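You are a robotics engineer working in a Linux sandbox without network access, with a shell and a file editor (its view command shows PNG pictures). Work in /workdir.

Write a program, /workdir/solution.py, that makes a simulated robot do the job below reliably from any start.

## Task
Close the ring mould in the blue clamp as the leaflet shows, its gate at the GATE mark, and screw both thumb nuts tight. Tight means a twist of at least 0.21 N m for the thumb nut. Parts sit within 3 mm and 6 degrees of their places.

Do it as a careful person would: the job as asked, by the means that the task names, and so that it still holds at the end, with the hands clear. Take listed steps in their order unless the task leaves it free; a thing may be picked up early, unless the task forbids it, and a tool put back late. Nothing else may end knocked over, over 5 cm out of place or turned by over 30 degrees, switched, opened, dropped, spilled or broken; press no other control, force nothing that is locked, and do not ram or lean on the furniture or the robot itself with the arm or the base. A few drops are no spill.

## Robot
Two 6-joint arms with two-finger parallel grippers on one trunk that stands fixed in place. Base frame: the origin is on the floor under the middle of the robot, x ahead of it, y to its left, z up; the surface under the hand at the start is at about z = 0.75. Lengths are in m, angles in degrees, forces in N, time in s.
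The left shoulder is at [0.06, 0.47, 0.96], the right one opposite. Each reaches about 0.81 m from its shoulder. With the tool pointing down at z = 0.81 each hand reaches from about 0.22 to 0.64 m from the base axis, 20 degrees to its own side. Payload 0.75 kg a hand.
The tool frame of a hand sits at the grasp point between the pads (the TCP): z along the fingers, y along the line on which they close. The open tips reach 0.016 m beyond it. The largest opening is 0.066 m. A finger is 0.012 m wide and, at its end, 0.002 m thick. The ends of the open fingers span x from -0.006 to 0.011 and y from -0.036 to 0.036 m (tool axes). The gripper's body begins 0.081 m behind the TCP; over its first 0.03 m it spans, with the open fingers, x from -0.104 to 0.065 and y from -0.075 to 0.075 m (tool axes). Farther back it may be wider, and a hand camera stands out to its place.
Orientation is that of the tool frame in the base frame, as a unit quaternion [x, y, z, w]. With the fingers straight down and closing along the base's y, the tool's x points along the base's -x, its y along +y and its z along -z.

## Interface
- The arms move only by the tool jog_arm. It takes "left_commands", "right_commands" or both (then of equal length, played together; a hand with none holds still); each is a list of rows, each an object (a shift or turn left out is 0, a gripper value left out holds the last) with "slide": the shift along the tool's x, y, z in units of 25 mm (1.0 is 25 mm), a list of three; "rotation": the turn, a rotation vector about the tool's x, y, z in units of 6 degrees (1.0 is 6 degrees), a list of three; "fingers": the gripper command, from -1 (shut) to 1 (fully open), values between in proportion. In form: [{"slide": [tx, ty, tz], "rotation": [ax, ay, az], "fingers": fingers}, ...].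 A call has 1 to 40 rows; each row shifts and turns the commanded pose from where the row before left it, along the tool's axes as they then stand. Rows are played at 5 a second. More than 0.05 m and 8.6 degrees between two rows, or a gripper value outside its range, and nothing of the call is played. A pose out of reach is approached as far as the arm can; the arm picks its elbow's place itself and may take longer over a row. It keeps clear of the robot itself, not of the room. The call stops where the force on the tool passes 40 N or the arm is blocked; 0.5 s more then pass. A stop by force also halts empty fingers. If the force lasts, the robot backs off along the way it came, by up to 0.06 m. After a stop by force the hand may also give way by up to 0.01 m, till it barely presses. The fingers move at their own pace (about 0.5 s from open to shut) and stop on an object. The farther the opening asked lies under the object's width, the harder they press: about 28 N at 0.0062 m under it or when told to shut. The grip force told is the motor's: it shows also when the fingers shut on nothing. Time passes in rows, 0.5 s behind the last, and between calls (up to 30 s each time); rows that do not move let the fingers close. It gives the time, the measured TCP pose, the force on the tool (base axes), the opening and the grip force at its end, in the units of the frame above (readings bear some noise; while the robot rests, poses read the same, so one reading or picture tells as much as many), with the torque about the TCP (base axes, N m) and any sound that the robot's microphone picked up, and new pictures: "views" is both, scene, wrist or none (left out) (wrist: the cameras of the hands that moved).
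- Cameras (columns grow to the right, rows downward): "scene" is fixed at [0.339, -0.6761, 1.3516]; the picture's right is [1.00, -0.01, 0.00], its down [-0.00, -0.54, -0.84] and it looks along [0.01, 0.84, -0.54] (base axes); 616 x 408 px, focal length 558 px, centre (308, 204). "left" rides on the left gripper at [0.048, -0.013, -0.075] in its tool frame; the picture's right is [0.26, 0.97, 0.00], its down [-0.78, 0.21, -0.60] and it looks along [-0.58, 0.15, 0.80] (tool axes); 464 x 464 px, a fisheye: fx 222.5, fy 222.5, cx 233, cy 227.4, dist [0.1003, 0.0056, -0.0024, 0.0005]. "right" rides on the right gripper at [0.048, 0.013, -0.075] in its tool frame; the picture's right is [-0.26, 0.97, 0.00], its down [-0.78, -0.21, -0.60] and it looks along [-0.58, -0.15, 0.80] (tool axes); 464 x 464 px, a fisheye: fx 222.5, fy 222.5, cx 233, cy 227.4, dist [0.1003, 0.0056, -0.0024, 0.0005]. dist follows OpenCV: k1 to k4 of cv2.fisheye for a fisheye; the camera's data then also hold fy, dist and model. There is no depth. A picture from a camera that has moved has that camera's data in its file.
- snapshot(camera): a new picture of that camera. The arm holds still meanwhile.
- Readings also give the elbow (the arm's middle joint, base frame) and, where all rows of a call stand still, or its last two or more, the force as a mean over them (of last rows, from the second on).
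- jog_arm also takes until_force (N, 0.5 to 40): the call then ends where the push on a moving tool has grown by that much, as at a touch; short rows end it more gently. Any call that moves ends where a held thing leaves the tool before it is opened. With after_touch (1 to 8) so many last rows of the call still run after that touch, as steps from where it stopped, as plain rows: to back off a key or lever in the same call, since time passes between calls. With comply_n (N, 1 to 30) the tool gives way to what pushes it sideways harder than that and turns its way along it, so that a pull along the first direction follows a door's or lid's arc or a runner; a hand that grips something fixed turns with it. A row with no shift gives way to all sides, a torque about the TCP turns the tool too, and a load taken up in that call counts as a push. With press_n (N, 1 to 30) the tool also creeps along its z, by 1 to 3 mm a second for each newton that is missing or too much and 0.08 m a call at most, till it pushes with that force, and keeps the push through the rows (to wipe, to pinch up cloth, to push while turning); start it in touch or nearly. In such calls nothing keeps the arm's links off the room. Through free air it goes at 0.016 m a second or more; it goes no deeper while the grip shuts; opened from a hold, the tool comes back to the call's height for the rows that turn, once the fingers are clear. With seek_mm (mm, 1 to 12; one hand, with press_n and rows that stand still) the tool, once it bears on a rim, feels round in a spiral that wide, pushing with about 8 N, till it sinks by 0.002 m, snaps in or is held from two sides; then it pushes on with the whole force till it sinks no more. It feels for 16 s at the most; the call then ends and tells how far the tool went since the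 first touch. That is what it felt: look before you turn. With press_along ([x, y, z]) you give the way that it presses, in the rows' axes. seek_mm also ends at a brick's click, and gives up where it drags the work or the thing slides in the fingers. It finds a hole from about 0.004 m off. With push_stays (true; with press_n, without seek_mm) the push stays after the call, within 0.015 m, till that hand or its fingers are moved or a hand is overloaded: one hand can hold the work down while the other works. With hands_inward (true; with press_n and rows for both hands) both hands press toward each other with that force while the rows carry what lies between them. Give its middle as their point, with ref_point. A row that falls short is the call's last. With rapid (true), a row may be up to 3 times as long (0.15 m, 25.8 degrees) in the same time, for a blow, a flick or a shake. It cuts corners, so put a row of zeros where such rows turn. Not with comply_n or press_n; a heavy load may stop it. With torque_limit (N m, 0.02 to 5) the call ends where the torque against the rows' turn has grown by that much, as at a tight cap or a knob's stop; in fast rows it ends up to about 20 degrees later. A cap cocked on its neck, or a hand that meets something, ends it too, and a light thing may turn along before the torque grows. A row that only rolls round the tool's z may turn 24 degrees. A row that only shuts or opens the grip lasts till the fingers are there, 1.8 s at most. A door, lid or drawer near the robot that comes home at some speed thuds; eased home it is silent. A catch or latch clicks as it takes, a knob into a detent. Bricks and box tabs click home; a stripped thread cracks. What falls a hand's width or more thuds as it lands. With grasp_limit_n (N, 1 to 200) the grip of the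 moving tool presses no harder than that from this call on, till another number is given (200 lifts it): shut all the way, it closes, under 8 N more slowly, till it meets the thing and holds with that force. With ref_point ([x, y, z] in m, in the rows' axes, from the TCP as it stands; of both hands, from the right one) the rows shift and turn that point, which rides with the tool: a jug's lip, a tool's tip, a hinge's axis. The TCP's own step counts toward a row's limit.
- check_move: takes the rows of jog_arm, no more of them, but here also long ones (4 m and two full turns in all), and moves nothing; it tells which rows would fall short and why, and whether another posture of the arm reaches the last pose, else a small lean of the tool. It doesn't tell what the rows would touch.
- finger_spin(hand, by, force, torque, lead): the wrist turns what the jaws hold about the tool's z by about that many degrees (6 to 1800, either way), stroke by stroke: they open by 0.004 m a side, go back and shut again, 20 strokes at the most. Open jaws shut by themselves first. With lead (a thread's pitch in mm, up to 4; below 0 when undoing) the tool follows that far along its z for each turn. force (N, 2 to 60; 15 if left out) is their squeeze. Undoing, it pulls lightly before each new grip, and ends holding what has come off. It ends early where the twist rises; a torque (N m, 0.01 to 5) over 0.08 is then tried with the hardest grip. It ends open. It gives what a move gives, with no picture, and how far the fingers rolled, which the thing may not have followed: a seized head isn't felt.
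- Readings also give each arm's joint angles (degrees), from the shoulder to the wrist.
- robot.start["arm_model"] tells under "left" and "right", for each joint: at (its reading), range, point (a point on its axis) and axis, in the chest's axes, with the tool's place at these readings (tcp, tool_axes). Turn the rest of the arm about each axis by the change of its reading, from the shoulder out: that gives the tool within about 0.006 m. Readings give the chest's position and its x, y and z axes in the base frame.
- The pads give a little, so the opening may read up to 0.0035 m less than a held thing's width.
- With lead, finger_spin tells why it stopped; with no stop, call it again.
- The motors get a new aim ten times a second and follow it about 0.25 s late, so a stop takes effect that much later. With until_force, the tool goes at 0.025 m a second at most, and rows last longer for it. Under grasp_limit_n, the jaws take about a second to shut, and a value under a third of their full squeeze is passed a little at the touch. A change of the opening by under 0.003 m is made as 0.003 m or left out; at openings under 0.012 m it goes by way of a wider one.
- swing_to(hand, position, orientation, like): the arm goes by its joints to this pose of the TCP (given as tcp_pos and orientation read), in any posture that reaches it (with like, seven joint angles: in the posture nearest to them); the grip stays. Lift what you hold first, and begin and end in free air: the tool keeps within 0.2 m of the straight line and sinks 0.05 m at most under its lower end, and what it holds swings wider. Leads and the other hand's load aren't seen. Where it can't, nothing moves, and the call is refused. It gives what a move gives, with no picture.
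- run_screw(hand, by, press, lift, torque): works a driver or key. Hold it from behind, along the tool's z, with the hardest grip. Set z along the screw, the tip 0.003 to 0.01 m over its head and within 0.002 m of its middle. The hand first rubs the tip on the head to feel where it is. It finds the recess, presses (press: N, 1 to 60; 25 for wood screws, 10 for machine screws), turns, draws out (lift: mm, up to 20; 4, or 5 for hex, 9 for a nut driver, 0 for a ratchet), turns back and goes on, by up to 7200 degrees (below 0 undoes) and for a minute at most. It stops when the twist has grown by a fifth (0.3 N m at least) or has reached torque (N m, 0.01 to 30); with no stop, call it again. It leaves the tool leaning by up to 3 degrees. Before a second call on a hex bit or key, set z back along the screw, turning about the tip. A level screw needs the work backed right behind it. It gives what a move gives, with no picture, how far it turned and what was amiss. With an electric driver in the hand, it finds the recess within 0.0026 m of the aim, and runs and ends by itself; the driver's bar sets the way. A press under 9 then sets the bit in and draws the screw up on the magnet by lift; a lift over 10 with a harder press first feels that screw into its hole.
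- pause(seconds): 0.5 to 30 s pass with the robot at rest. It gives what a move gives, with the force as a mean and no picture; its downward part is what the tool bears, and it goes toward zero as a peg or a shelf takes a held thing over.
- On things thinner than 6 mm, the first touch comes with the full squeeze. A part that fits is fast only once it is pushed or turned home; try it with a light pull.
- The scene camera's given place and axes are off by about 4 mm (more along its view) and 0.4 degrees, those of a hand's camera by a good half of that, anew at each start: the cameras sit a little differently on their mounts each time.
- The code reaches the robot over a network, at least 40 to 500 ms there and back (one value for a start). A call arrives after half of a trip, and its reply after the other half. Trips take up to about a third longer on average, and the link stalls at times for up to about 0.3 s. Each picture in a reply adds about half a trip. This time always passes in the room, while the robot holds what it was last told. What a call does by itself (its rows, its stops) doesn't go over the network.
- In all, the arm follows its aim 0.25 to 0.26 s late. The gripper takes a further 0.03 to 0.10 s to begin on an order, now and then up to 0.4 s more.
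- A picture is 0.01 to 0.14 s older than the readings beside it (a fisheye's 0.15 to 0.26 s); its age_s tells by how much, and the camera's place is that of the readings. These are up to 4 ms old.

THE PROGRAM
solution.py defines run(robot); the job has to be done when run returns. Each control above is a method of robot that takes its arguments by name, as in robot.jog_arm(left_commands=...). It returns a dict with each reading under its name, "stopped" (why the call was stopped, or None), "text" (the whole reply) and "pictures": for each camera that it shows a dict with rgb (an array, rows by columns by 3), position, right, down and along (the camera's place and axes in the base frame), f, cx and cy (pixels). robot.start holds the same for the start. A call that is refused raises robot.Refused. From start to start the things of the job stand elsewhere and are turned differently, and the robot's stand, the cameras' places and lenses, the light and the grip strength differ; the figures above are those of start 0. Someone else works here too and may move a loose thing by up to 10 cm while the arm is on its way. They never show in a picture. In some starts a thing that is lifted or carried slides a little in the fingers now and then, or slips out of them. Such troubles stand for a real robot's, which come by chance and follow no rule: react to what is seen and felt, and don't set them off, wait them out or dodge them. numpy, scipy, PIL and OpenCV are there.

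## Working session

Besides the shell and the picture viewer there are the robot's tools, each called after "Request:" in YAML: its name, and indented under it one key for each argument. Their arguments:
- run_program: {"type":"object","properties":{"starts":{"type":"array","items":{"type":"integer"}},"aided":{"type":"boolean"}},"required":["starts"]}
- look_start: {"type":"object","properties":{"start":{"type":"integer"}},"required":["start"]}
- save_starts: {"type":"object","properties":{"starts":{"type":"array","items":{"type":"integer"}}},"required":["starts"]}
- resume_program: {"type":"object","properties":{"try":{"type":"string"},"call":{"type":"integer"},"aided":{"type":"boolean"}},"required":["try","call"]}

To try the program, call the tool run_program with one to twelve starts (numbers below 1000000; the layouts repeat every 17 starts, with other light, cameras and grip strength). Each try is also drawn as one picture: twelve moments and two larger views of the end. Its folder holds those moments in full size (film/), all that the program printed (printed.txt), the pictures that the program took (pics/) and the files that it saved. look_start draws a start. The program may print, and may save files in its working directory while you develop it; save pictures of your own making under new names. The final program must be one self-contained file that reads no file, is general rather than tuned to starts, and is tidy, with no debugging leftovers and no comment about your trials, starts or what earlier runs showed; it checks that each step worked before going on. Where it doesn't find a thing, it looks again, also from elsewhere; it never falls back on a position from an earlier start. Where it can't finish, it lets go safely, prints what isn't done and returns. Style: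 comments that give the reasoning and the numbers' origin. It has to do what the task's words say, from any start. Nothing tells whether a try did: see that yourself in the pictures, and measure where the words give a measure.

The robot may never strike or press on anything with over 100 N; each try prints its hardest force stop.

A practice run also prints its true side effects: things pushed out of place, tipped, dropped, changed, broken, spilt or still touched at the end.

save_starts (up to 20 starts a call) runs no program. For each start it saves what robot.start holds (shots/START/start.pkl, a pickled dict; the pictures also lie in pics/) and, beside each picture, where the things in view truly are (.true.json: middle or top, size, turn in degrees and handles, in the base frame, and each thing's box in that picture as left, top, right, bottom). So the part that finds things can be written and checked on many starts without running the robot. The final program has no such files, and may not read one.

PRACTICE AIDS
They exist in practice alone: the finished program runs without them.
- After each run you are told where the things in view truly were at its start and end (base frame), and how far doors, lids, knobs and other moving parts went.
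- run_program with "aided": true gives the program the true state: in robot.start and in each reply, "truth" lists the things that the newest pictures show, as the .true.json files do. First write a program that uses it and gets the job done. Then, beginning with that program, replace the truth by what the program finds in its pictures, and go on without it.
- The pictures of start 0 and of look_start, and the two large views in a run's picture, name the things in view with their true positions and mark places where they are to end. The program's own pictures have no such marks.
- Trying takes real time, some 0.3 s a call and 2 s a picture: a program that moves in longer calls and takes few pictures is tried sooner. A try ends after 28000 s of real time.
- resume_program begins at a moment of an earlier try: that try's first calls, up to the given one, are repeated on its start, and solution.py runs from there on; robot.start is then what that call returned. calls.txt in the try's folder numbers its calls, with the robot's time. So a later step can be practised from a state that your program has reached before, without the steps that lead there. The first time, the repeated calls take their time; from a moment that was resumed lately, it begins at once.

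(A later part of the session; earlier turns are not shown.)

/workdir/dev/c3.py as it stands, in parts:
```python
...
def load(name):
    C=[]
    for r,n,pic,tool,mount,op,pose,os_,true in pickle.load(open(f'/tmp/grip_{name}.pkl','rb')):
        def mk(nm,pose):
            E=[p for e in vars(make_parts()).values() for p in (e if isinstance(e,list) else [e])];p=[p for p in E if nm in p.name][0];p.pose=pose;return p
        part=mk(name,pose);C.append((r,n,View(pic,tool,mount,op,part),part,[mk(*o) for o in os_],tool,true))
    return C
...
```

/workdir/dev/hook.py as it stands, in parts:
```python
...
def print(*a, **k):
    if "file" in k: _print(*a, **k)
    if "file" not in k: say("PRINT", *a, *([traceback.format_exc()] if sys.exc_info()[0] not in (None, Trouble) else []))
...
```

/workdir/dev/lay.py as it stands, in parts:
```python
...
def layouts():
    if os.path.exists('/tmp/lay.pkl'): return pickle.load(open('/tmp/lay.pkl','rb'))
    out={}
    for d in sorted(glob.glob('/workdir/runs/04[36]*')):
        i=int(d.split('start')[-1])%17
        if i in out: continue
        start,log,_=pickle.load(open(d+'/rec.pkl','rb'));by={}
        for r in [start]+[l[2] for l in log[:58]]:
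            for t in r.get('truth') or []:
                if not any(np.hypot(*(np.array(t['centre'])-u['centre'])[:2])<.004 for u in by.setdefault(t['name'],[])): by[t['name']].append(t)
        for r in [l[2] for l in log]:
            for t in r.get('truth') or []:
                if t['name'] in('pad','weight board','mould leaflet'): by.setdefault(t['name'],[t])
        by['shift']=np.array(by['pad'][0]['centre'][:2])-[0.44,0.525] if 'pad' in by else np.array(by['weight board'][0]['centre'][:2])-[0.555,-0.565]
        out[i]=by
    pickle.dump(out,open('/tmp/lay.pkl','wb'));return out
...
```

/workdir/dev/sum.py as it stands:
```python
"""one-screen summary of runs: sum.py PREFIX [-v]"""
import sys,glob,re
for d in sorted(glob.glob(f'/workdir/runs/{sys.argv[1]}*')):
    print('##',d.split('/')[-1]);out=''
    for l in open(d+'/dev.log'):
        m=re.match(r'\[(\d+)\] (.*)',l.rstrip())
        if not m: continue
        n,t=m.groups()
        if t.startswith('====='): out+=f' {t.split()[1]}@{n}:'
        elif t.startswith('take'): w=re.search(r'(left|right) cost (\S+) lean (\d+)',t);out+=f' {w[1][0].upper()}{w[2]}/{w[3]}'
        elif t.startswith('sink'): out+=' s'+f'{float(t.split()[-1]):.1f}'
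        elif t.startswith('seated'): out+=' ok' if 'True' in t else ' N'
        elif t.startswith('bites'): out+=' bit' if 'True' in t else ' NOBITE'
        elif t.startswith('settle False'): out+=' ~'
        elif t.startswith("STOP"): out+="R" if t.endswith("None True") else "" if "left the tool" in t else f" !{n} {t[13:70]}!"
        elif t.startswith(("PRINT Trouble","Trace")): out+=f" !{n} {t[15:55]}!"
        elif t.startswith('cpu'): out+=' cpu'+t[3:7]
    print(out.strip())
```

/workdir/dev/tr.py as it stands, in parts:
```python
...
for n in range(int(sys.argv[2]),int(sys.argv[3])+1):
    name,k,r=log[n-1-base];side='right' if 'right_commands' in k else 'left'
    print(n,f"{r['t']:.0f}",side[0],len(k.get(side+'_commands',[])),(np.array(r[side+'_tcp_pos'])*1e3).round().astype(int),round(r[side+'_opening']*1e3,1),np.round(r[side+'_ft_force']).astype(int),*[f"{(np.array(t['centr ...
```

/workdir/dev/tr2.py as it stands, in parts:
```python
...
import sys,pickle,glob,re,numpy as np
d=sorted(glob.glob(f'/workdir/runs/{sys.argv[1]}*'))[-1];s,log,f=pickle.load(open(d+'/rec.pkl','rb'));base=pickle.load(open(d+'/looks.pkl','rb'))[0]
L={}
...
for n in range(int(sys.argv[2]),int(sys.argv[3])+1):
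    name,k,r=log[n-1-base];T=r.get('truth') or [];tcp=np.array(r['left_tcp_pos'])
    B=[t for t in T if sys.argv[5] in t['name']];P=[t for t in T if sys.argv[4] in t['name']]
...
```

Request:
run_program:
  starts: [55,56,57,58,59,60,61,62,63,64,65,66]
  aided: true

```text
start 55: the program ran to its end; ended at 1367 s after 879 calls; force stops 0; side effects: none; picture: runs/047_start55/film.png
truly, at the start (base frame, m): mould clamp middle [0.463, 0.06, 0.788], turned -119.0 degrees; pink mould half middle [0.425, 0.217, 0.758], turned 178.0 degrees; brass core middle [0.243, -0.155, 0.772], turned -102.0 degrees; yellow mould half middle [0.307, 0.103, 0.758], turned -83.0 degrees; pressure plate middle [0.502, -0.137, 0.766], turned -67.0 degrees; locating pin middle [0.257, -0.076, 0.766], turned -102.0 degrees; spacer middle [0.296, -0.094, 0.767], turned -102.0 degrees; locating pin middle [0.248, -0.115, 0.766], turned -102.0 degrees; spacer middle [0.283, -0.153, 0.767], turned -102.0 degrees; thumb nut middle [0.34, -0.103, 0.77], turned -102.0 degrees; thumb nut middle [0.327, -0.162, 0.77], turned -102.0 degrees; fittings board middle [0.292, -0.124, 0.756], turned -102.0 degrees; plate rest middle [0.502, -0.137, 0.756], turned -67.0 degrees; counterweight middle [0.475, -0.581, 0.767], turned -90.0 degrees; mould leaflet middle [0.701, 0.14, 0.883], turned -91.0 degrees; ring case middle [0.305, 0.435, 0.769], turned -94.0 degrees
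truly, at the end (base frame, m): mould clamp middle [0.442, 0.081, 0.788], turned -137.0 degrees; pink mould half middle [0.442, 0.081, 0.772], turned -137.0 degrees; yellow mould half middle [0.442, 0.081, 0.788], turned -137.0 degrees; pressure plate middle [0.442, 0.08, 0.8], turned -137.0 degrees; spacer middle [0.481, 0.118, 0.809], turned -13.0 degrees; spacer middle [0.401, 0.043, 0.809], turned -117.0 degrees; thumb nut middle [0.482, 0.118, 0.822], turned -131.0 degrees; thumb nut middle [0.402, 0.043, 0.822], turned -62.0 degrees; ring case middle [0.305, 0.435, 0.769], turned -94.0 degrees; ring case middle [0.39, 0.435, 0.769], turned -89.0 degrees; ring case middle [0.305, 0.515, 0.769], turned -87.0 degrees; pad middle [0.39, 0.475, 0.753], turned -90.0 degrees; ring case middle [0.39, 0.515, 0.769], turned -85.0 degrees; ring case middle [0.475, 0.435, 0.769], turned -86.0 degrees; fittings board middle [0.292, -0.124, 0.756], turned -102.0 degrees; ring case middle [0.475, 0.515, 0.769], turned -93.0 degrees

start 56: the program ran to its end; ended at 1691 s after 990 calls; force stops 0; side effects: none; picture: runs/047_start56/film.png
truly, at the start (base frame, m): mould clamp middle [0.45, 0.108, 0.788], turned -33.0 degrees; pink mould half middle [0.292, 0.288, 0.758], turned 82.0 degrees; brass core middle [0.27, -0.206, 0.772], turned -85.0 degrees; yellow mould half middle [0.422, 0.289, 0.758], turned 145.0 degrees; pressure plate middle [0.451, -0.138, 0.766], turned -88.0 degrees; locating pin middle [0.261, -0.126, 0.766], turned -85.0 degrees; spacer middle [0.303, -0.133, 0.767], turned -85.0 degrees; locating pin middle [0.264, -0.166, 0.766], turned -85.0 degrees; spacer middle [0.308, -0.193, 0.767], turned -85.0 degrees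; thumb nut middle [0.348, -0.13, 0.77], turned -85.0 degrees; thumb nut middle [0.353, -0.189, 0.77], turned -85.0 degrees; plate rest middle [0.451, -0.138, 0.756], turned -88.0 degrees; fittings board middle [0.309, -0.163, 0.756], turned -85.0 degrees; mould leaflet middle [0.703, 0.11, 0.883], turned -83.0 degrees; counterweight middle [0.475, -0.581, 0.767], turned -90.0 degrees; ring case middle [0.39, 0.435, 0.769], turned -89.0 degrees
truly, at the end (base frame, m): mould clamp middle [0.429, 0.127, 0.788], turned -32.0 degrees; pink mould half middle [0.428, 0.126, 0.772], turned -32.0 degrees; yellow mould half middle [0.429, 0.126, 0.788], turned -32.0 degrees; pressure plate middle [0.428, 0.126, 0.8], turned -32.0 degrees; spacer middle [0.475, 0.097, 0.809], turned -22.0 degrees; thumb nut middle [0.382, 0.156, 0.822], turned -92.0 degrees; thumb nut middle [0.475, 0.097, 0.822], turned -87.0 degrees; pad middle [0.39, 0.475, 0.753], turned -90.0 degrees; fittings board middle [0.308, -0.163, 0.756], turned -85.0 degrees; ring case middle [0.475, 0.515, 0.769], turned -93.0 degrees; plate rest middle [0.451, -0.138, 0.756], turned -88.0 degrees; counterweight middle [0.475, -0.581, 0.767], turned -90.0 degrees; weight board middle [0.505, -0.615, 0.765], turned -90.0 degrees; counterweight middle [0.475, -0.649, 0.767], turned -90.0 degrees; stop rod middle [0.605, -0.58, 0.81], turned -90.0 degrees; counterweight middle [0.545, -0.649, 0.767], turned -90.0 degrees

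start 57: the program ran to its end; ended at 1319 s after 759 calls; force stops 0; side effects: none; picture: runs/047_start57/film.png
truly, at the start (base frame, m): mould clamp middle [0.439, 0.217, 0.788], turned 132.0 degrees; pink mould half middle [0.339, 0.385, 0.758], turned 176.0 degrees; brass core middle [0.308, -0.032, 0.772], turned -108.0 degrees; yellow mould half middle [0.517, 0.371, 0.758], turned 55.0 degrees; pressure plate middle [0.524, -0.059, 0.766], turned -96.0 degrees; locating pin middle [0.33, 0.045, 0.766], turned -108.0 degrees; spacer middle [0.367, 0.022, 0.767], turned -108.0 degrees; locating pin middle [0.317, 0.007, 0.766], turned -108.0 degrees; spacer middle [0.348, -0.035, 0.767], turned -108.0 degrees; thumb nut middle [0.409, 0.008, 0.77], turned -108.0 degrees; thumb nut middle [0.39, -0.049, 0.77], turned -108.0 degrees; fittings board middle [0.36, -0.007, 0.756], turned -108.0 degrees; plate rest middle [0.524, -0.059, 0.756], turned -96.0 degrees; mould leaflet middle [0.741, 0.163, 0.883], turned -100.0 degrees; ring case middle [0.355, 0.535, 0.769], turned -94.0 degrees; ring case middle [0.44, 0.535, 0.769], turned -89.0 degrees
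truly, at the end (base frame, m): mould clamp middle [0.435, 0.218, 0.788], turned 132.0 degrees; pink mould half middle [0.436, 0.217, 0.772], turned 132.0 degrees; yellow mould half middle [0.436, 0.217, 0.788], turned 132.0 degrees; pressure plate middle [0.436, 0.217, 0.8], turned -49.0 degrees; thumb nut middle [0.399, 0.259, 0.822], turned -34.0 degrees; thumb nut middle [0.472, 0.177, 0.822], turned -123.0 degrees; ring case middle [0.355, 0.535, 0.769], turned -94.0 degrees; ring case middle [0.44, 0.535, 0.769], turned -89.0 degrees; counterweight middle [0.525, -0.481, 0.767], turned -90.0 degrees; pad middle [0.44, 0.575, 0.753], turned -90.0 degrees; ring case middle [0.525, 0.535, 0.769], turned -86.0 degrees; counterweight middle [0.525, -0.549, 0.767], turned -90.0 degrees; weight board middle [0.555, -0.515, 0.765], turned -90.0 degrees; ring case middle [0.525, 0.615, 0.769], turned -93.0 degrees; counterweight middle [0.595, -0.549, 0.767], turned -90.0 degrees; stop rod middle [0.655, -0.48, 0.81], turned -90.0 degrees

start 58: the program ran to its end; ended at 1430 s after 817 calls; force stops 0; side effects: none; picture: runs/047_start58/film.png
truly, at the start (base frame, m): mould clamp middle [0.436, 0.131, 0.788], turned -16.0 degrees; pink mould half middle [0.484, 0.364, 0.758], turned -40.0 degrees; brass core middle [0.37, -0.097, 0.772], turned -90.0 degrees; yellow mould half middle [0.579, 0.101, 0.758], turned 101.0 degrees; pressure plate middle [0.561, -0.047, 0.766], turned -61.0 degrees; locating pin middle [0.367, -0.017, 0.766], turned -90.0 degrees; spacer middle [0.409, -0.027, 0.767], turned -90.0 degrees; locating pin middle [0.367, -0.057, 0.766], turned -90.0 degrees; spacer middle [0.409, -0.087, 0.767], turned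 -90.0 degrees; thumb nut middle [0.454, -0.026, 0.77], turned -90.0 degrees; thumb nut middle [0.454, -0.086, 0.77], turned -90.0 degrees; fittings board middle [0.412, -0.057, 0.756], turned -90.0 degrees; plate rest middle [0.561, -0.047, 0.756], turned -61.0 degrees
truly, at the end (base frame, m): mould clamp middle [0.435, 0.134, 0.788], turned -16.0 degrees; pink mould half middle [0.435, 0.134, 0.772], turned -16.0 degrees; yellow mould half middle [0.436, 0.134, 0.788], turned -16.0 degrees; pressure plate middle [0.435, 0.133, 0.8], turned -16.0 degrees; spacer middle [0.487, 0.119, 0.809], turned -15.0 degrees; thumb nut middle [0.382, 0.149, 0.822], turned -91.0 degrees; thumb nut middle [0.488, 0.119, 0.822], turned -74.0 degrees; ring case middle [0.405, 0.485, 0.769], turned -94.0 degrees; ring case middle [0.49, 0.485, 0.769], turned -89.0 degrees; pad middle [0.49, 0.525, 0.753], turned -90.0 degrees; ring case middle [0.575, 0.485, 0.769], turned -86.0 degrees; fittings board middle [0.412, -0.057, 0.756], turned -90.0 degrees; counterweight middle [0.575, -0.531, 0.767], turned -90.0 degrees; ring case middle [0.575, 0.565, 0.769], turned -93.0 degrees; weight board middle [0.605, -0.565, 0.765], turned -90.0 degrees; plate rest middle [0.561, -0.047, 0.756], turned -61.0 degrees

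start 59: the program ran to its end; ended at 991 s after 597 calls; force stops 0; side effects: none; picture: runs/047_start59/film.png
truly, at the start (base frame, m): mould clamp middle [0.412, 0.041, 0.788], turned -90.0 degrees; pink mould half middle [0.31, 0.223, 0.758], turned -72.0 degrees; brass core middle [0.355, -0.2, 0.772], turned -58.0 degrees; yellow mould half middle [0.474, 0.208, 0.758], turned 23.0 degrees; pressure plate middle [0.529, -0.152, 0.766], turned -112.0 degrees; locating pin middle [0.31, -0.134, 0.766], turned -58.0 degrees; spacer middle [0.351, -0.12, 0.767], turned -58.0 degrees; locating pin middle [0.331, -0.168, 0.766], turned -58.0 degrees; spacer middle [0.383, -0.171, 0.767], turned -58.0 degrees; thumb nut middle [0.389, -0.097, 0.77], turned -58.0 degrees; thumb nut middle [0.421, -0.148, 0.77], turned -58.0 degrees; fittings board middle [0.369, -0.144, 0.756], turned -58.0 degrees; plate rest middle [0.529, -0.152, 0.756], turned -112.0 degrees; ring case middle [0.355, 0.435, 0.769], turned -94.0 degrees; mould leaflet middle [0.746, 0.106, 0.883], turned -85.0 degrees; ring case middle [0.44, 0.435, 0.769], turned -89.0 degrees
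truly, at the end (base frame, m): mould clamp middle [0.396, 0.069, 0.788], turned -105.0 degrees; pink mould half middle [0.396, 0.069, 0.772], turned -105.0 degrees; brass core middle [0.354, -0.2, 0.772], turned -59.0 degrees; yellow mould half middle [0.474, 0.208, 0.758], turned 23.0 degrees; pressure plate middle [0.529, -0.152, 0.766], turned -112.0 degrees; locating pin middle [0.375, 0.089, 0.781], turned -53.0 degrees; spacer middle [0.351, -0.119, 0.767], turned -59.0 degrees; locating pin middle [0.365, 0.066, 0.784], turned 15.0 degrees; spacer middle [0.382, -0.171, 0.767], turned -59.0 degrees; thumb nut middle [0.389, -0.096, 0.77], turned -59.0 degrees; thumb nut middle [0.42, -0.147, 0.77], turned -59.0 degrees; fittings board middle [0.369, -0.143, 0.756], turned -59.0 degrees; plate rest middle [0.529, -0.152, 0.756], turned -112.0 degrees; counterweight middle [0.525, -0.581, 0.767], turned -90.0 degrees; mould leaflet middle [0.746, 0.106, 0.883], turned -85.0 degrees; ring case middle [0.525, 0.435, 0.769], turned -86.0 degrees
ATTEMPTS} times")
<run_path>.Trouble: a step failed 8 times

start 60: the program ran to its end; ended at 1750 s after 1075 calls; force stops 0; side effects: none; picture: runs/047_start60/film.png
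truly, at the start (base frame, m): mould clamp middle [0.52, 0.051, 0.788], turned -171.0 degrees; pink mould half middle [0.32, 0.03, 0.758], turned 166.0 degrees; brass core middle [0.415, -0.202, 0.772], turned -64.0 degrees; yellow mould half middle [0.362, 0.186, 0.758], turned -82.0 degrees; pressure plate middle [0.581, -0.175, 0.766], turned -81.0 degrees; locating pin middle [0.378, -0.131, 0.766], turned -64.0 degrees; spacer middle [0.42, -0.122, 0.767], turned -64.0 degrees; locating pin middle [0.395, -0.167, 0.766], turned -64.0 degrees; spacer middle [0.446, -0.176, 0.767], turned -64.0 degrees; thumb nut middle [0.46, -0.103, 0.77], turned -64.0 degrees; thumb nut middle [0.486, -0.157, 0.77], turned -64.0 degrees; fittings board middle [0.435, -0.148, 0.756], turned -64.0 degrees; plate rest middle [0.581, -0.175, 0.756], turned -81.0 degrees; counterweight middle [0.575, -0.581, 0.767], turned -90.0 degrees
truly, at the end (base frame, m): mould clamp middle [0.432, 0.105, 0.788], turned 179.0 degrees; pink mould half middle [0.432, 0.105, 0.772], turned 179.0 degrees; yellow mould half middle [0.432, 0.104, 0.788], turned 179.0 degrees; pressure plate middle [0.432, 0.105, 0.8], turned -1.0 degrees; spacer middle [0.486, 0.104, 0.809], turned -81.0 degrees; thumb nut middle [0.487, 0.104, 0.822], turned -136.0 degrees; thumb nut middle [0.377, 0.107, 0.822], turned -39.0 degrees; ring case middle [0.405, 0.435, 0.769], turned -94.0 degrees; ring case middle [0.49, 0.435, 0.769], turned -89.0 degrees; pad middle [0.49, 0.475, 0.753], turned -90.0 degrees; ring case middle [0.49, 0.515, 0.769], turned -85.0 degrees; fittings board middle [0.435, -0.148, 0.756], turned -64.0 degrees; ring case middle [0.575, 0.435, 0.769], turned -86.0 degrees; ring case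 middle [0.575, 0.515, 0.769], turned -93.0 degrees; plate rest middle [0.581, -0.175, 0.756], turned -81.0 degrees; counterweight middle [0.575, -0.581, 0.767], turned -90.0 degrees

start 61: the program ran to its end; ended at 734 s after 391 calls; force stops 0; side effects: none; picture: runs/047_start61/film.png
truly, at the start (base frame, m): mould clamp middle [0.458, 0.099, 0.788], turned -108.0 degrees; pink mould half middle [0.456, 0.261, 0.758], turned -128.0 degrees; brass core middle [0.441, -0.161, 0.772], turned -102.0 degrees; yellow mould half middle [0.624, 0.118, 0.758], turned -98.0 degrees; pressure plate middle [0.627, -0.076, 0.766], turned -78.0 degrees; locating pin middle [0.454, -0.082, 0.766], turned -102.0 degrees; spacer middle [0.493, -0.1, 0.767], turned -102.0 degrees; locating pin middle [0.446, -0.121, 0.766], turned -102.0 degrees; spacer middle [0.481, -0.159, 0.767], turned -102.0 degrees; thumb nut middle [0.538, -0.109, 0.77], turned -102.0 degrees; thumb nut middle [0.526, -0.168, 0.77], turned -102.0 degrees; fittings board middle [0.49, -0.13, 0.756], turned -102.0 degrees; plate rest middle [0.627, -0.076, 0.756], turned -78.0 degrees
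truly, at the end (base frame, m): mould clamp middle [0.458, 0.099, 0.788], turned -108.0 degrees; pink mould half middle [0.458, 0.1, 0.772], turned -108.0 degrees; brass core middle [0.441, -0.161, 0.772], turned -101.0 degrees; yellow mould half middle [0.624, 0.118, 0.758], turned -98.0 degrees; pressure plate middle [0.627, -0.076, 0.766], turned -78.0 degrees; locating pin middle [0.451, 0.114, 0.784], turned -109.0 degrees; spacer middle [0.493, -0.101, 0.767], turned -101.0 degrees; locating pin middle [0.446, -0.122, 0.766], turned -101.0 degrees; spacer middle [0.481, -0.159, 0.767], turned -101.0 degrees; thumb nut middle [0.537, -0.109, 0.77], turned -101.0 degrees; thumb nut middle [0.526, -0.168, 0.77], turned -101.0 degrees; fittings board middle [0.49, -0.131, 0.756], turned -101.0 degrees; plate rest middle [0.627, -0.076, 0.756], turned -78.0 degrees; ring case middle [0.455, 0.485, 0.769], turned -94.0 degrees; mould leaflet middle [0.797, 0.146, 0.883], turned -85.0 degrees; ring case middle [0.54, 0.485, 0.769], turned -89.0 degrees
ATTEMPTS} times")
<run_path>.Trouble: a step failed 8 times

start 62: the program ran to its end; ended at 1424 s after 800 calls; force stops 0; side effects: none; picture: runs/047_start62/film.png
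truly, at the start (base frame, m): mould clamp middle [0.535, 0.164, 0.788], turned 125.0 degrees; pink mould half middle [0.345, 0.163, 0.758], turned -28.0 degrees; brass core middle [0.34, -0.068, 0.772], turned -89.0 degrees; yellow mould half middle [0.401, 0.363, 0.758], turned 39.0 degrees; pressure plate middle [0.573, -0.049, 0.766], turned -57.0 degrees; locating pin middle [0.335, 0.011, 0.766], turned -89.0 degrees; spacer middle [0.378, 0.002, 0.767], turned -89.0 degrees; locating pin middle [0.336, -0.029, 0.766], turned -89.0 degrees; spacer middle [0.379, -0.058, 0.767], turned -89.0 degrees; thumb nut middle [0.423, 0.003, 0.77], turned -89.0 degrees; thumb nut middle [0.424, -0.057, 0.77], turned -89.0 degrees; fittings board middle [0.381, -0.028, 0.756], turned -89.0 degrees; plate rest middle [0.573, -0.049, 0.756], turned -57.0 degrees; ring case middle [0.405, 0.535, 0.769], turned -94.0 degrees; mould leaflet middle [0.788, 0.226, 0.883], turned -101.0 degrees; ring case middle [0.49, 0.535, 0.769], turned -89.0 degrees
truly, at the end (base frame, m): mould clamp middle [0.492, 0.205, 0.788], turned 116.0 degrees; pink mould half middle [0.493, 0.205, 0.772], turned 116.0 degrees; yellow mould half middle [0.493, 0.205, 0.788], turned 116.0 degrees; pressure plate middle [0.493, 0.205, 0.8], turned -64.0 degrees; spacer middle [0.516, 0.156, 0.809], turned -58.0 degrees; spacer middle [0.469, 0.254, 0.809], turned 142.0 degrees; thumb nut middle [0.469, 0.255, 0.822], turned 167.0 degrees; thumb nut middle [0.516, 0.155, 0.822], turned -35.0 degrees; counterweight middle [0.575, -0.481, 0.767], turned -90.0 degrees; pad middle [0.49, 0.575, 0.753], turned -90.0 degrees; ring case middle [0.575, 0.535, 0.769], turned -86.0 degrees; counterweight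 middle [0.575, -0.549, 0.767], turned -90.0 degrees; fittings board middle [0.381, -0.028, 0.756], turned -89.0 degrees; weight board middle [0.605, -0.515, 0.765], turned -90.0 degrees; counterweight middle [0.645, -0.549, 0.767], turned -90.0 degrees; stop rod middle [0.705, -0.48, 0.81], turned -90.0 degrees

start 63: the program ran to its end; ended at 1086 s after 525 calls; force stops 0; side effects: none; picture: runs/047_start63/film.png
truly, at the start (base frame, m): mould clamp middle [0.509, 0.056, 0.788], turned 42.0 degrees; pink mould half middle [0.523, 0.221, 0.758], turned -122.0 degrees; brass core middle [0.366, -0.183, 0.772], turned -93.0 degrees; yellow mould half middle [0.401, 0.251, 0.758], turned 87.0 degrees; pressure plate middle [0.544, -0.139, 0.766], turned -95.0 degrees; locating pin middle [0.368, -0.103, 0.766], turned -93.0 degrees; spacer middle [0.409, -0.116, 0.767], turned -93.0 degrees; locating pin middle [0.365, -0.143, 0.766], turned -93.0 degrees; spacer middle [0.406, -0.176, 0.767], turned -93.0 degrees; thumb nut middle [0.454, -0.118, 0.77], turned -93.0 degrees; thumb nut middle [0.451, -0.178, 0.77], turned -93.0 degrees; fittings board middle [0.41, -0.146, 0.756], turned -93.0 degrees; plate rest middle [0.544, -0.139, 0.756], turned -95.0 degrees; mould leaflet middle [0.733, 0.157, 0.883], turned -96.0 degrees; ring case middle [0.355, 0.435, 0.769], turned -94.0 degrees; ring case middle [0.44, 0.435, 0.769], turned -89.0 degrees
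truly, at the end (base frame, m): mould clamp middle [0.425, 0.089, 0.788], turned 17.0 degrees; pink mould half middle [0.425, 0.089, 0.772], turned 17.0 degrees; brass core middle [0.366, -0.183, 0.772], turned -93.0 degrees; yellow mould half middle [0.401, 0.251, 0.758], turned 87.0 degrees; pressure plate middle [0.544, -0.139, 0.766], turned -95.0 degrees; locating pin middle [0.288, 0.0, 0.76], turned -94.0 degrees; spacer middle [0.409, -0.116, 0.767], turned -93.0 degrees; locating pin middle [0.365, -0.143, 0.766], turned -93.0 degrees; thumb nut middle [0.451, -0.178, 0.77], turned -93.0 degrees; fittings board middle [0.41, -0.146, 0.756], turned -93.0 degrees; mould leaflet middle [0.733, 0.157, 0.883], turned -96.0 degrees; counterweight middle [0.525, -0.581, 0.767], turned -90.0 degrees; ring case middle [0.355, 0.435, 0.769], turned -94.0 degrees; counterweight middle [0.525, -0.649, 0.767], turned -90.0 degrees; weight board middle [0.555, -0.615, 0.765], turned -90.0 degrees; pad middle [0.44, 0.475, 0.753], turned -90.0 degrees
ATTEMPTS} times")
<run_path>.Trouble: a step failed 8 times

start 64: the program ran to its end; ended at 1326 s after 826 calls; force stops 0; side effects: none; picture: runs/047_start64/film.png
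truly, at the start (base frame, m): mould clamp middle [0.523, 0.213, 0.788], turned -164.0 degrees; pink mould half middle [0.365, 0.198, 0.758], turned 115.0 degrees; brass core middle [0.347, -0.023, 0.772], turned -115.0 degrees; yellow mould half middle [0.556, 0.348, 0.758], turned 107.0 degrees; pressure plate middle [0.547, 0.054, 0.766], turned -91.0 degrees; locating pin middle [0.377, 0.051, 0.766], turned -115.0 degrees; spacer middle [0.411, 0.025, 0.767], turned -115.0 degrees; locating pin middle [0.361, 0.015, 0.766], turned -115.0 degrees; spacer middle [0.386, -0.03, 0.767], turned -115.0 degrees; thumb nut middle [0.452, 0.006, 0.77], turned -115.0 degrees; thumb nut middle [0.427, -0.048, 0.77], turned -115.0 degrees; fittings board middle [0.402, -0.004, 0.756], turned -115.0 degrees; plate rest middle [0.547, 0.054, 0.756], turned -91.0 degrees; ring case middle [0.405, 0.535, 0.769], turned -94.0 degrees; ring case middle [0.49, 0.535, 0.769], turned -89.0 degrees
truly, at the end (base frame, m): mould clamp middle [0.507, 0.226, 0.788], turned -158.0 degrees; pink mould half middle [0.507, 0.226, 0.772], turned -158.0 degrees; yellow mould half middle [0.507, 0.225, 0.788], turned -158.0 degrees; pressure plate middle [0.507, 0.226, 0.8], turned 21.0 degrees; spacer middle [0.558, 0.247, 0.809], turned -145.0 degrees; spacer middle [0.456, 0.207, 0.809], turned -126.0 degrees; thumb nut middle [0.456, 0.206, 0.822], turned -130.0 degrees; thumb nut middle [0.558, 0.247, 0.822], turned -116.0 degrees; ring case middle [0.405, 0.535, 0.769], turned -94.0 degrees; ring case middle [0.405, 0.615, 0.769], turned -87.0 degrees; counterweight middle [0.575, -0.481, 0.767], turned -90.0 degrees; pad middle [0.49, 0.575, 0.753], turned -90.0 degrees; counterweight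 middle [0.575, -0.549, 0.767], turned -90.0 degrees; ring case middle [0.575, 0.535, 0.769], turned -86.0 degrees; weight board middle [0.605, -0.515, 0.765], turned -90.0 degrees; fittings board middle [0.401, -0.003, 0.756], turned -114.0 degrees

start 65: the program ran to its end; ended at 1433 s after 791 calls; force stops 0; side effects: none; picture: runs/047_start65/film.png
truly, at the start (base frame, m): mould clamp middle [0.495, 0.152, 0.788], turned 156.0 degrees; pink mould half middle [0.314, 0.172, 0.758], turned 142.0 degrees; brass core middle [0.323, -0.073, 0.772], turned -79.0 degrees; yellow mould half middle [0.522, 0.304, 0.758], turned 156.0 degrees; pressure plate middle [0.526, -0.02, 0.766], turned -86.0 degrees; locating pin middle [0.306, 0.005, 0.766], turned -79.0 degrees; spacer middle [0.349, 0.003, 0.767], turned -79.0 degrees; locating pin middle [0.313, -0.035, 0.766], turned -79.0 degrees; spacer middle [0.36, -0.056, 0.767], turned -79.0 degrees; thumb nut middle [0.393, 0.011, 0.77], turned -79.0 degrees; thumb nut middle [0.404, -0.048, 0.77], turned -79.0 degrees; fittings board middle [0.357, -0.026, 0.756], turned -79.0 degrees; plate rest middle [0.526, -0.02, 0.756], turned -86.0 degrees; mould leaflet middle [0.748, 0.166, 0.883], turned -102.0 degrees
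truly, at the end (base frame, m): mould clamp middle [0.466, 0.179, 0.788], turned 163.0 degrees; pink mould half middle [0.467, 0.178, 0.772], turned 163.0 degrees; yellow mould half middle [0.467, 0.178, 0.788], turned 163.0 degrees; pressure plate middle [0.466, 0.178, 0.8], turned -17.0 degrees; spacer middle [0.519, 0.163, 0.809], turned -83.0 degrees; spacer middle [0.414, 0.195, 0.809], turned -36.0 degrees; thumb nut middle [0.414, 0.195, 0.822], turned -87.0 degrees; thumb nut middle [0.519, 0.163, 0.822], turned -142.0 degrees; counterweight middle [0.525, -0.481, 0.767], turned -90.0 degrees; pad middle [0.44, 0.575, 0.753], turned -90.0 degrees; counterweight middle [0.525, -0.549, 0.767], turned -90.0 degrees; weight board middle [0.555, -0.515, 0.765], turned -90.0 degrees; fittings board middle [0.357, -0.026, 0.756], turned -80.0 degrees; counterweight middle [0.595, -0.549, 0.767], turned -90.0 degrees; stop rod middle [0.655, -0.48, 0.81], turned -90.0 degrees

start 66: the program ran to its end; ended at 1543 s after 809 calls; force stops 0; side effects: none; picture: runs/047_start66/film.png
truly, at the start (base frame, m): mould clamp middle [0.393, 0.138, 0.788], turned 92.0 degrees; pink mould half middle [0.278, 0.189, 0.758], turned 166.0 degrees; brass core middle [0.349, -0.12, 0.772], turned -58.0 degrees; yellow mould half middle [0.501, 0.284, 0.758], turned -108.0 degrees; pressure plate middle [0.53, 0.024, 0.766], turned -110.0 degrees; locating pin middle [0.305, -0.054, 0.766], turned -58.0 degrees; spacer middle [0.346, -0.04, 0.767], turned -58.0 degrees; locating pin middle [0.326, -0.088, 0.766], turned -58.0 degrees; spacer middle [0.377, -0.091, 0.767], turned -58.0 degrees; thumb nut middle [0.384, -0.016, 0.77], turned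 -58.0 degrees; thumb nut middle [0.416, -0.067, 0.77], turned -58.0 degrees; fittings board middle [0.364, -0.064, 0.756], turned -58.0 degrees; plate rest middle [0.53, 0.024, 0.756], turned -110.0 degrees
truly, at the end (base frame, m): mould clamp middle [0.387, 0.14, 0.788], turned 92.0 degrees; pink mould half middle [0.386, 0.14, 0.772], turned 92.0 degrees; yellow mould half middle [0.386, 0.139, 0.788], turned 93.0 degrees; pressure plate middle [0.386, 0.14, 0.8], turned -87.0 degrees; thumb nut middle [0.389, 0.085, 0.822], turned 53.0 degrees; thumb nut middle [0.384, 0.195, 0.822], turned -29.0 degrees; counterweight middle [0.525, -0.481, 0.767], turned -90.0 degrees; counterweight middle [0.525, -0.549, 0.767], turned -90.0 degrees; fittings board middle [0.364, -0.064, 0.756], turned -58.0 degrees; weight board middle [0.555, -0.515, 0.765], turned -90.0 degrees; counterweight middle [0.595, -0.549, 0.767], turned -90.0 degrees; stop rod middle [0.655, -0.48, 0.81], turned -90.0 degrees; mould leaflet middle [0.709, 0.238, 0.883], turned -85.0 degrees; plate rest middle [0.53, 0.024, 0.756], turned -110.0 degrees
```

```bash
cd /workdir
python3 dev/sum.py 047 | cut -c1-620
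```

```text
## 047_start55
0@0: 1@67: 2@91: L2.1/20 s0.1 ok 3@125: L1.7/20 s-0.9 ok 4@175: L1.0/10 s-0.9 ok 5@208: L2.8/20 s1.4 ok 6@248: L0.7/0 s0.1 ok 7@283: 8@283: R3.3/0 s0.3 L2.1/10 s-0.7 ok 9@356: L2.4/10 s-3.5 ok 10@392: L3.8/30 s23.6 s23.3 s-2.1 ok 11@443: R0.3/0 s1.2 L0.1/0 s1.0 bit ok 12@510: R0.3/0 s1.3 L0.1/0 !544 the thumb nut isn't where it was seen! N L0.1/0 s1.0 bit ok 13@593: 14@696: 15@864: ok ok cpu 104
## 047_start56
0@0: 1@58: 2@80: L1.6/20 s0.3 ok 3@109: L1.6/20 s-0.9 ok 4@151: L3.0/30 ~ s-0.6 ok 5@194: R1.0/0 s-0.3 L1.0/0 s0.1 ok 6@263: L0.8/0 s10.2 s9.3 s9.7 s10.4 s-0.8 ok 7@333: 8@333: R3.1/0 s-0.6 L2.1/10 !389 the pressure plate has left the fingers! !390 the left arm was stopped: stopped in row! N L2.3/10 s0.2 ok 9@449: L2.5/20 s-2.8 ok 10@493: R2.4/0 s-0.5 L1.2/0 s-2.1 ok 11@563: R0.2/0 s0.1 L0.1/0 s5.3 s0.9 bit ok 12@635: R0.2/0 s0.1 L0.1/0 s0.6 bit ok 13@705: 14@814: 15@974: ok ok cpu 127
## 047_start57
0@0: 1@63: 2@63: L1.7/20 s0.1 ok 3@93: L0.8/0 s-0.9 ok 4@128: L0.7/0 s-2.5 ok 5@168: L1.0/1 s1.2 ok 6@198: L0.8/0 s-0.3 ok 7@232: 8@232: R5.0/20 s-1.7 L2.2/10 s-0.9 ok 9@305: L2.2/10 s-2.1 ok 10@344: L2.2/10 s6.0 s-2.2 ok 11@393: R0.4/0 s-0.8 L0.1/0 s0.9 bit ok 12@465: L0.5/0 s1.1 bit ok 13@495: 14@584: 15@743: ok ok cpu 89.
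## 047_start58
0@0: 1@65: 2@65: L1.7/20 s0.5 ok 3@102: L0.8/10 s-0.8 ok 4@139: L1.0/10 s-0.1 ok 5@179: L2.0/20 s0.2 ok 6@217: L2.6/20 s-0.3 ok 7@258: 8@258: L5.7/40 s14.6 s14.4 s14.3 s-0.6 ok 9@310: L1.6/10 s22.8 s6.5 s6.5 s6.5 s-2.5 ok 10@360: L2.7/20 s-2.2 ok 11@397: R0.4/10 s-0.2 L0.1/0 s4.9 s5.8 s1.1 bit ok 12@479: R0.3/0 s-0.1 L0.1/0 s1.0 bit ok 13@552: 14@648: 15@801: ok ok cpu 92.
## 047_start59
0@0: 1@62: 2@82: L2.1/20 s0.7 ok 3@113: L1.9/20 s8.8 s-0.4 ok 4@160: L3.1/30 s7.8 s7.5 s7.5 s7.3 s7.5 s7.4 s6.9 s7.4 s6.7 s7.2 s4.9 s1.0 N !302 the locating pin isn't seen in its place! N L0.5/0 s10.7 s-1.7 N !387 the locating pin isn't seen in its place! N L0.5/0 !421 the fingers aren't closed on the locatin! N L0.5/0 !458 the fingers aren't closed on the locatin! N L0.5/0 !492 the fingers aren't closed on the locatin! N L0.5/0 !526 the fingers aren't closed on the locatin! N L1.0/10 !565 the fingers aren't closed on the locatin! N L0.5/0 !597 the fingers aren't closed on the locatin! !597  recent call last):! c
## 047_start60
0@0: 1@58: 2@121: L2.4/20 s0.2 ok 3@155: L2.8/30 s-0.5 ok 4@196: R0.7/0 s-0.7 L0.5/0 s-0.7 ok 5@270: R1.0/0 s-0.7 L1.0/0 s-0.7 ok 6@349: L2.2/10 !356 the yellow half isn't where it was seen! N L0.7/0 s-0.0 ok 7@400: 8@400: R4.2/10 s-0.3 L2.3/10 s-0.8 ok 9@484: R2.8/1 s-0.8 L1.4/10 s-3.3 ok 10@554: R2.7/0 s-1.3 L1.2/0 ~ s-2.7 ok 11@637: R0.6/0 s-0.5 L0.4/0 s1.3 bit ok 12@716: R0.2/0 s-0.3 L0.1/0 s0.7 bit ok 13@782: 14@904: ~ 15@1059: ok ok cpu 158
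## 047_start61
0@0: 1@60: 2@60: L2.0/20 s1.1 ok 3@93: L2.8/30 s5.4 s3.9 s3.4 N !155 the locating pin isn't seen in its place! N L1.0/0 !189 the fingers aren't closed on the locatin! N L0.8/0 !222 the fingers aren't closed on the locatin! N L0.8/0 !255 the fingers aren't closed on the locatin! N L0.8/0 !289 the fingers aren't closed on the locatin! N L0.8/0 !325 the fingers aren't closed on the locatin! N L0.8/0 !359 the fingers aren't closed on the locatin! N L0.8/0 !391 the fingers aren't closed on the locatin! !391  recent call last):! cpu 62.
## 047_start62
0@0: 1@63: 2@84: L1.7/20 s0.5 ok 3@117: L0.8/0 s-1.8 ok 4@154: L1.0/0 s-0.6 ok 5@202: L1.4/10 s-1.3 ok 6@238: L0.8/0 s-1.1 ok 7@285: 8@285: L5.7/40 s-0.3 ok 9@336: L2.6/10 s-2.2 ok 10@371: L3.2/10 s-2.5 ok 11@414: R0.7/10 s1.2 L0.1/0 s1.1 bit ok 12@477: L1.6/0 s1.3 bit ok 13@517: 14@617: 15@784: ok ok cpu 88.
## 047_start63
0@0: 1@58: 2@102: L2.8/10 s0.1 ok 3@134: L2.0/20 s8.1 s8.0 s7.8 s8.0 s7.7 s8.0 s8.0 s7.6 s8.1 s8.2 s7.1 s9.3 !247 the locating pin doesn't go in! s1.6 N L1.8/0 !311 the left arm doesn't get to where it is ! N L2.4/0 !347 the fingers aren't closed on the locatin! N L2.1/0 !381 the fingers aren't closed on the locatin! N L2.4/0 !421 the fingers aren't closed on the locatin! N L2.3/0 !453 the fingers aren't closed on the locatin! N L2.5/0 !491 the fingers aren't closed on the locatin! N L2.3/0 !525 the fingers aren't closed on the locatin! !525  recent call last):! cpu 70.
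## 047_start64
0@0: 1@59: 2@79: L1.9/20 s0.6 ok 3@109: L0.6/0 s-0.4 ok 4@149: L0.6/0 s-1.4 ok 5@189: L1.1/0 s-0.8 ok 6@233: L0.9/0 s10.5 s10.6 s11.5 s0.3 ok 7@289: 8@289: L3.7/30 s1.4 ok 9@340: L1.3/0 s-2.1 ok 10@384: L1.3/10 s-3.0 ok 11@423: R0.5/10 s-1.0 L0.1/0 s1.0 bit ok 12@493: L0.7/10 s-0.6 L0.1/0 s-0.2 bit ok 13@556: 14@649: 15@808: ok ok cpu 72.
## 047_start65
0@0: 1@63: 2@86: L1.7/20 s0.3 ok 3@120: L0.6/0 s8.1 s-0.8 ok 4@167: L0.6/0 s-0.4 ok 5@203: L1.2/10 s-1.3 ok 6@241: L0.8/0 s-0.6 ok 7@281: 8@281: L4.5/30 s0.0 ok 9@325: L1.3/0 s-3.3 ok 10@365: L1.5/10 s-2.3 ok 11@399: R0.3/0 s-0.6 L0.1/0 s0.9 bit ok 12@472: L0.2/0 s5.8 s0.7 bit ok 13@514: 14@614: 15@775: ok ok cpu 86.
## 047_start66
0@0: 1@64: 2@64: L1.7/20 !67 the pink half isn't where it was seen! N L1.7/20 s0.7 ok 3@116: L1.6/10 s-1.1 ok 4@155: L1.0/10 s-0.9 ok 5@193: L2.6/20 s7.5 s7.2 s7.8 s0.7 ok 6@264: L0.8/0 s0.3 ok 7@299: 8@299: L5.5/30 s0.5 ok 9@357: L2.2/10 s-2.3 ok 10@401: L3.1/20 s-3.1 ok 11@439: L0.9/0 s1.5 bit ok 12@476: R0.3/0 s0.7 L0.1/0 s2.2 bit ok 13@538: 14@635: 15@793: ok ok cpu 95.
```

```bash
cd /workdir; cat > dev/tr3.py <<'EOF'
"""pin nearest the hand, relative to the pink half's holes: tr3.py RUN a b"""
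import sys,pickle,glob,numpy as np
d=sorted(glob.glob(f'/workdir/runs/{sys.argv[1]}*'))[-1];s,log,f=pickle.load(open(d+'/rec.pkl','rb'));last=None
for n in range(int(sys.argv[2]),int(sys.argv[3])+1):
    name,k,r=log[n-1];tcp=np.array(r['left_tcp_pos']);T=r.get('truth') or []
    P=[t for t in T if t['name']=='locating pin']
    if not P or 'right_commands' in k: continue
    t=min(P,key=lambda t:np.linalg.norm(t['centre']-tcp));c=np.array(t['centre'])
    print(f"{n}:{len(k['left_commands'])} tcp{(tcp*1e3).round().astype(int)} pin-tcp{((c-tcp)*1e3).round().astype(int)} t{t['tilt']} o{r['left_opening']*1e3:.0f} F{np.round(r['left_ft_force']).astype(int)}".replace('  ',' ').replace('[ ','['))
EOF
python3 dev/tr3.py 047_start61 97 142; grep -E "^\[(9[3-9]|1[0-4][0-9]|15[0-5])\]" runs/047_start61/dev.log | grep -E "fit|take" | cut -c1-120 | head -24
```

```text
97:2 tcp[454 -77 833] pin-tcp[0 -5 -67] t0 o20 F[-3 4 1]
98:1 tcp[454 -77 833] pin-tcp[0 -5 -67] t0 o20 F[-3 4 1]
99:3 tcp[455 -78 815] pin-tcp[-1 -4 -49] t0 o20 F[1 -1 2]
100:2 tcp[453 -76 814] pin-tcp[1 -6 -48] t0 o20 F[2 -1 -2]
101:1 tcp[453 -76 814] pin-tcp[1 -6 -48] t0 o20 F[1 -2 0]
102:4 tcp[452 -74 791] pin-tcp[2 -8 -25] t0 o20 F[1 -1 1]
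103:2 tcp[450 -73 788] pin-tcp[4 -9 -22] t0 o20 F[5 -5 -2]
104:2 tcp[450 -73 787] pin-tcp[4 -9 -21] t0 o20 F[4 -5 -1]
105:1 tcp[450 -72 786] pin-tcp[4 -10 -20] t0 o20 F[0 1 1]
106:2 tcp[451 -73 787] pin-tcp[3 -9 -21] t0 o6 F[-1 2 1]
107:7 tcp[450 -72 806] pin-tcp[3 -9 -20] t2 o6 F[1 -2 -3]
108:9 tcp[449 -71 874] pin-tcp[4 -10 -21] t2 o6 F[-1 0 -3]
109:13 tcp[436 121 882] pin-tcp[7 -6 -19] t3 o6 F[4 -5 -1]
110:7 tcp[435 125 830] pin-tcp[7 -6 -19] t2 o6 F[1 -2 2]
111:1 tcp[435 125 830] pin-tcp[7 -5 -20] t2 o6 F[1 -1 1]
112:2 tcp[436 124 821] pin-tcp[7 -6 -20] t3 o6 F[0 0 2]
113:1 tcp[437 124 821] pin-tcp[7 -6 -20] t3 o6 F[0 1 2]
114:2 tcp[436 125 813] pin-tcp[7 -6 -19] t3 o6 F[2 0 0]
115:2 tcp[436 124 810] pin-tcp[6 -6 -20] t2 o6 F[0 1 1]
116:2 tcp[437 125 809] pin-tcp[7 -6 -19] t1 o7 F[0 1 3]
117:2 tcp[437 125 808] pin-tcp[6 -6 -19] t3 o7 F[-3 2 11]
118:2 tcp[437 124 808] pin-tcp[7 -5 -18] t1 o7 F[-1 2 6]
119:2 tcp[437 124 807] pin-tcp[6 -6 -18] t2 o7 F[-2 2 11]
120:2 tcp[438 124 807] pin-tcp[6 -5 -17] t1 o7 F[0 0 6]
121:2 tcp[437 125 806] pin-tcp[7 -6 -17] t2 o7 F[0 0 11]
122:2 tcp[437 126 816] pin-tcp[6 -6 -17] t2 o7 F[-1 0 -2]
123:1 tcp[437 126 816] pin-tcp[6 -6 -17] t2 o7 F[0 1 -3]
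124:2 tcp[438 125 814] pin-tcp[7 -6 -17] t2 o7 F[0 -2 2]
125:2 tcp[437 126 813] pin-tcp[7 -5 -17] t2 o7 F[1 -1 -1]
126:2 tcp[438 126 813] pin-tcp[6 -6 -17] t2 o7 F[2 -1 -2]
127:2 tcp[438 127 813] pin-tcp[6 -6 -17] t2 o7 F[1 0 0]
128:2 tcp[436 125 813] pin-tcp[7 -5 -17] t2 o7 F[1 0 0]
129:2 tcp[436 124 810] pin-tcp[7 -6 -17] t2 o7 F[1 -1 2]
130:2 tcp[436 124 807] pin-tcp[7 -6 -17] t2 o7 F[1 1 2]
131:2 tcp[437 124 807] pin-tcp[6 -6 -17] t1 o7 F[-1 2 6]
132:2 tcp[436 124 806] pin-tcp[7 -6 -16] t4 o7 F[-4 3 11]
133:2 tcp[437 124 806] pin-tcp[6 -6 -16] t3 o7 F[-1 2 6]
134:2 tcp[437 124 805] pin-tcp[6 -6 -16] t2 o7 F[-2 1 10]
135:17 tcp[440 121 805] pin-tcp[4 -6 -15] t24 o7 F[4 -5 0]
136:2 tcp[438 122 805] pin-tcp[5 -5 -15] t20 o7 F[1 -2 3]
137:2 tcp[438 122 805] pin-tcp[4 -5 -15] t19 o7 F[0 0 9]
138:1 tcp[437 122 804] pin-tcp[5 -5 -14] t20 o7 F[-1 1 8]
139:1 tcp[438 122 805] pin-tcp[5 -5 -15] t20 o7 F[-1 4 0]
140:2 tcp[438 122 805] pin-tcp[13 -8 -21] t90 o14 F[-2 3 0]
141:9 tcp[438 121 839] pin-tcp[13 -7 -55] t90 o14 F[0 0 -2]
142:1 tcp[438 121 839] pin-tcp[13 -7 -55] t90 o14 F[0 0 -3]
[93]   fit clamp share 0.82 match 1.00 score 0.81 [ 0.06  0.24  0.28  0.03 -0.13  0.01]
[93]   fit search pink half 0.82
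[93]   fit pink half share 1.00 match 0.99 score 0.92 [ 0.    0.18  0.79  0.26 -0.19  0.07]
[93] take locating pin left cost 2.8 lean 30 [-52.91  72.34  35.75  -6.32  42.8    9.01]
[98]   fit fittings board share 0.78 match 1.00 score 0.87 [ 1.47  0.59  1.9  -0.31  0.29 -0.21]
[98]   fit locating pin share 1.00 match 0.92 score 0.76 [ 0.62 -1.41  0.    0.   -0.    0.  ]
[98]   fit search locating pin 0.87
[98]   fit locating pin share 1.00 match 1.00 score 0.75 [ 1.93  1.14  0.   -0.   -0.    0.  ]
[101]   fit fittings board share 0.71 match 0.96 score 0.87 [-0.09 -0.03  1.71 -0.24  0.27 -0.02]
[101]   fit locating pin share 1.00 match 0.79 score 0.65 [-0.09 -0.23  0.    0.   -0.    0.  ]
[101]   fit search locating pin 0.87
[101]   fit locating pin share 1.00 match 0.60 score 0.45 [-1.77 -0.63 -0.   -0.   -0.    0.  ]
[111]   fit clamp share 0.84 match 0.87 score 0.74 [ 0.3  -0.18  0.11  0.17 -0.06 -0.  ]
[111]   fit pink half share 0.80 match 0.97 score 0.90 [ 0.03  0.26  0.6   0.14 -0.16  0.02]
[113]   fit clamp share 0.81 match 0.70 score 0.72 [-0.01 -0.19  0.09  0.21 -0.08  0.03]
[113]   fit search clamp 0.47
[113]   fit clamp share 0.81 match 0.70 score 0.72 [-0.01 -0.19  0.09  0.21 -0.08  0.03]
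[113]   fit pink half share 0.70 match 0.92 score 0.89 [ 0.03  0.03  0.57  0.18 -0.22  0.02]
[123]   fit clamp share 0.78 match 0.69 score 0.72 [-0.2   0.12  0.15  0.24 -0.04  0.05]
[123]   fit search clamp 0.49
[123]   fit clamp share 0.78 match 0.69 score 0.72 [-0.2   0.12  0.15  0.24 -0.04  0.05]
[123]   fit pink half share 0.70 match 0.90 score 0.86 [-0.01  0.05  0.7   0.26 -0.13 -0.1 ]
[142]   fit clamp share 0.93 match 0.99 score 0.77 [ 0.04  0.17  0.03  0.14 -0.17 -0.09]
[142]   fit search locating pin -0.00
```

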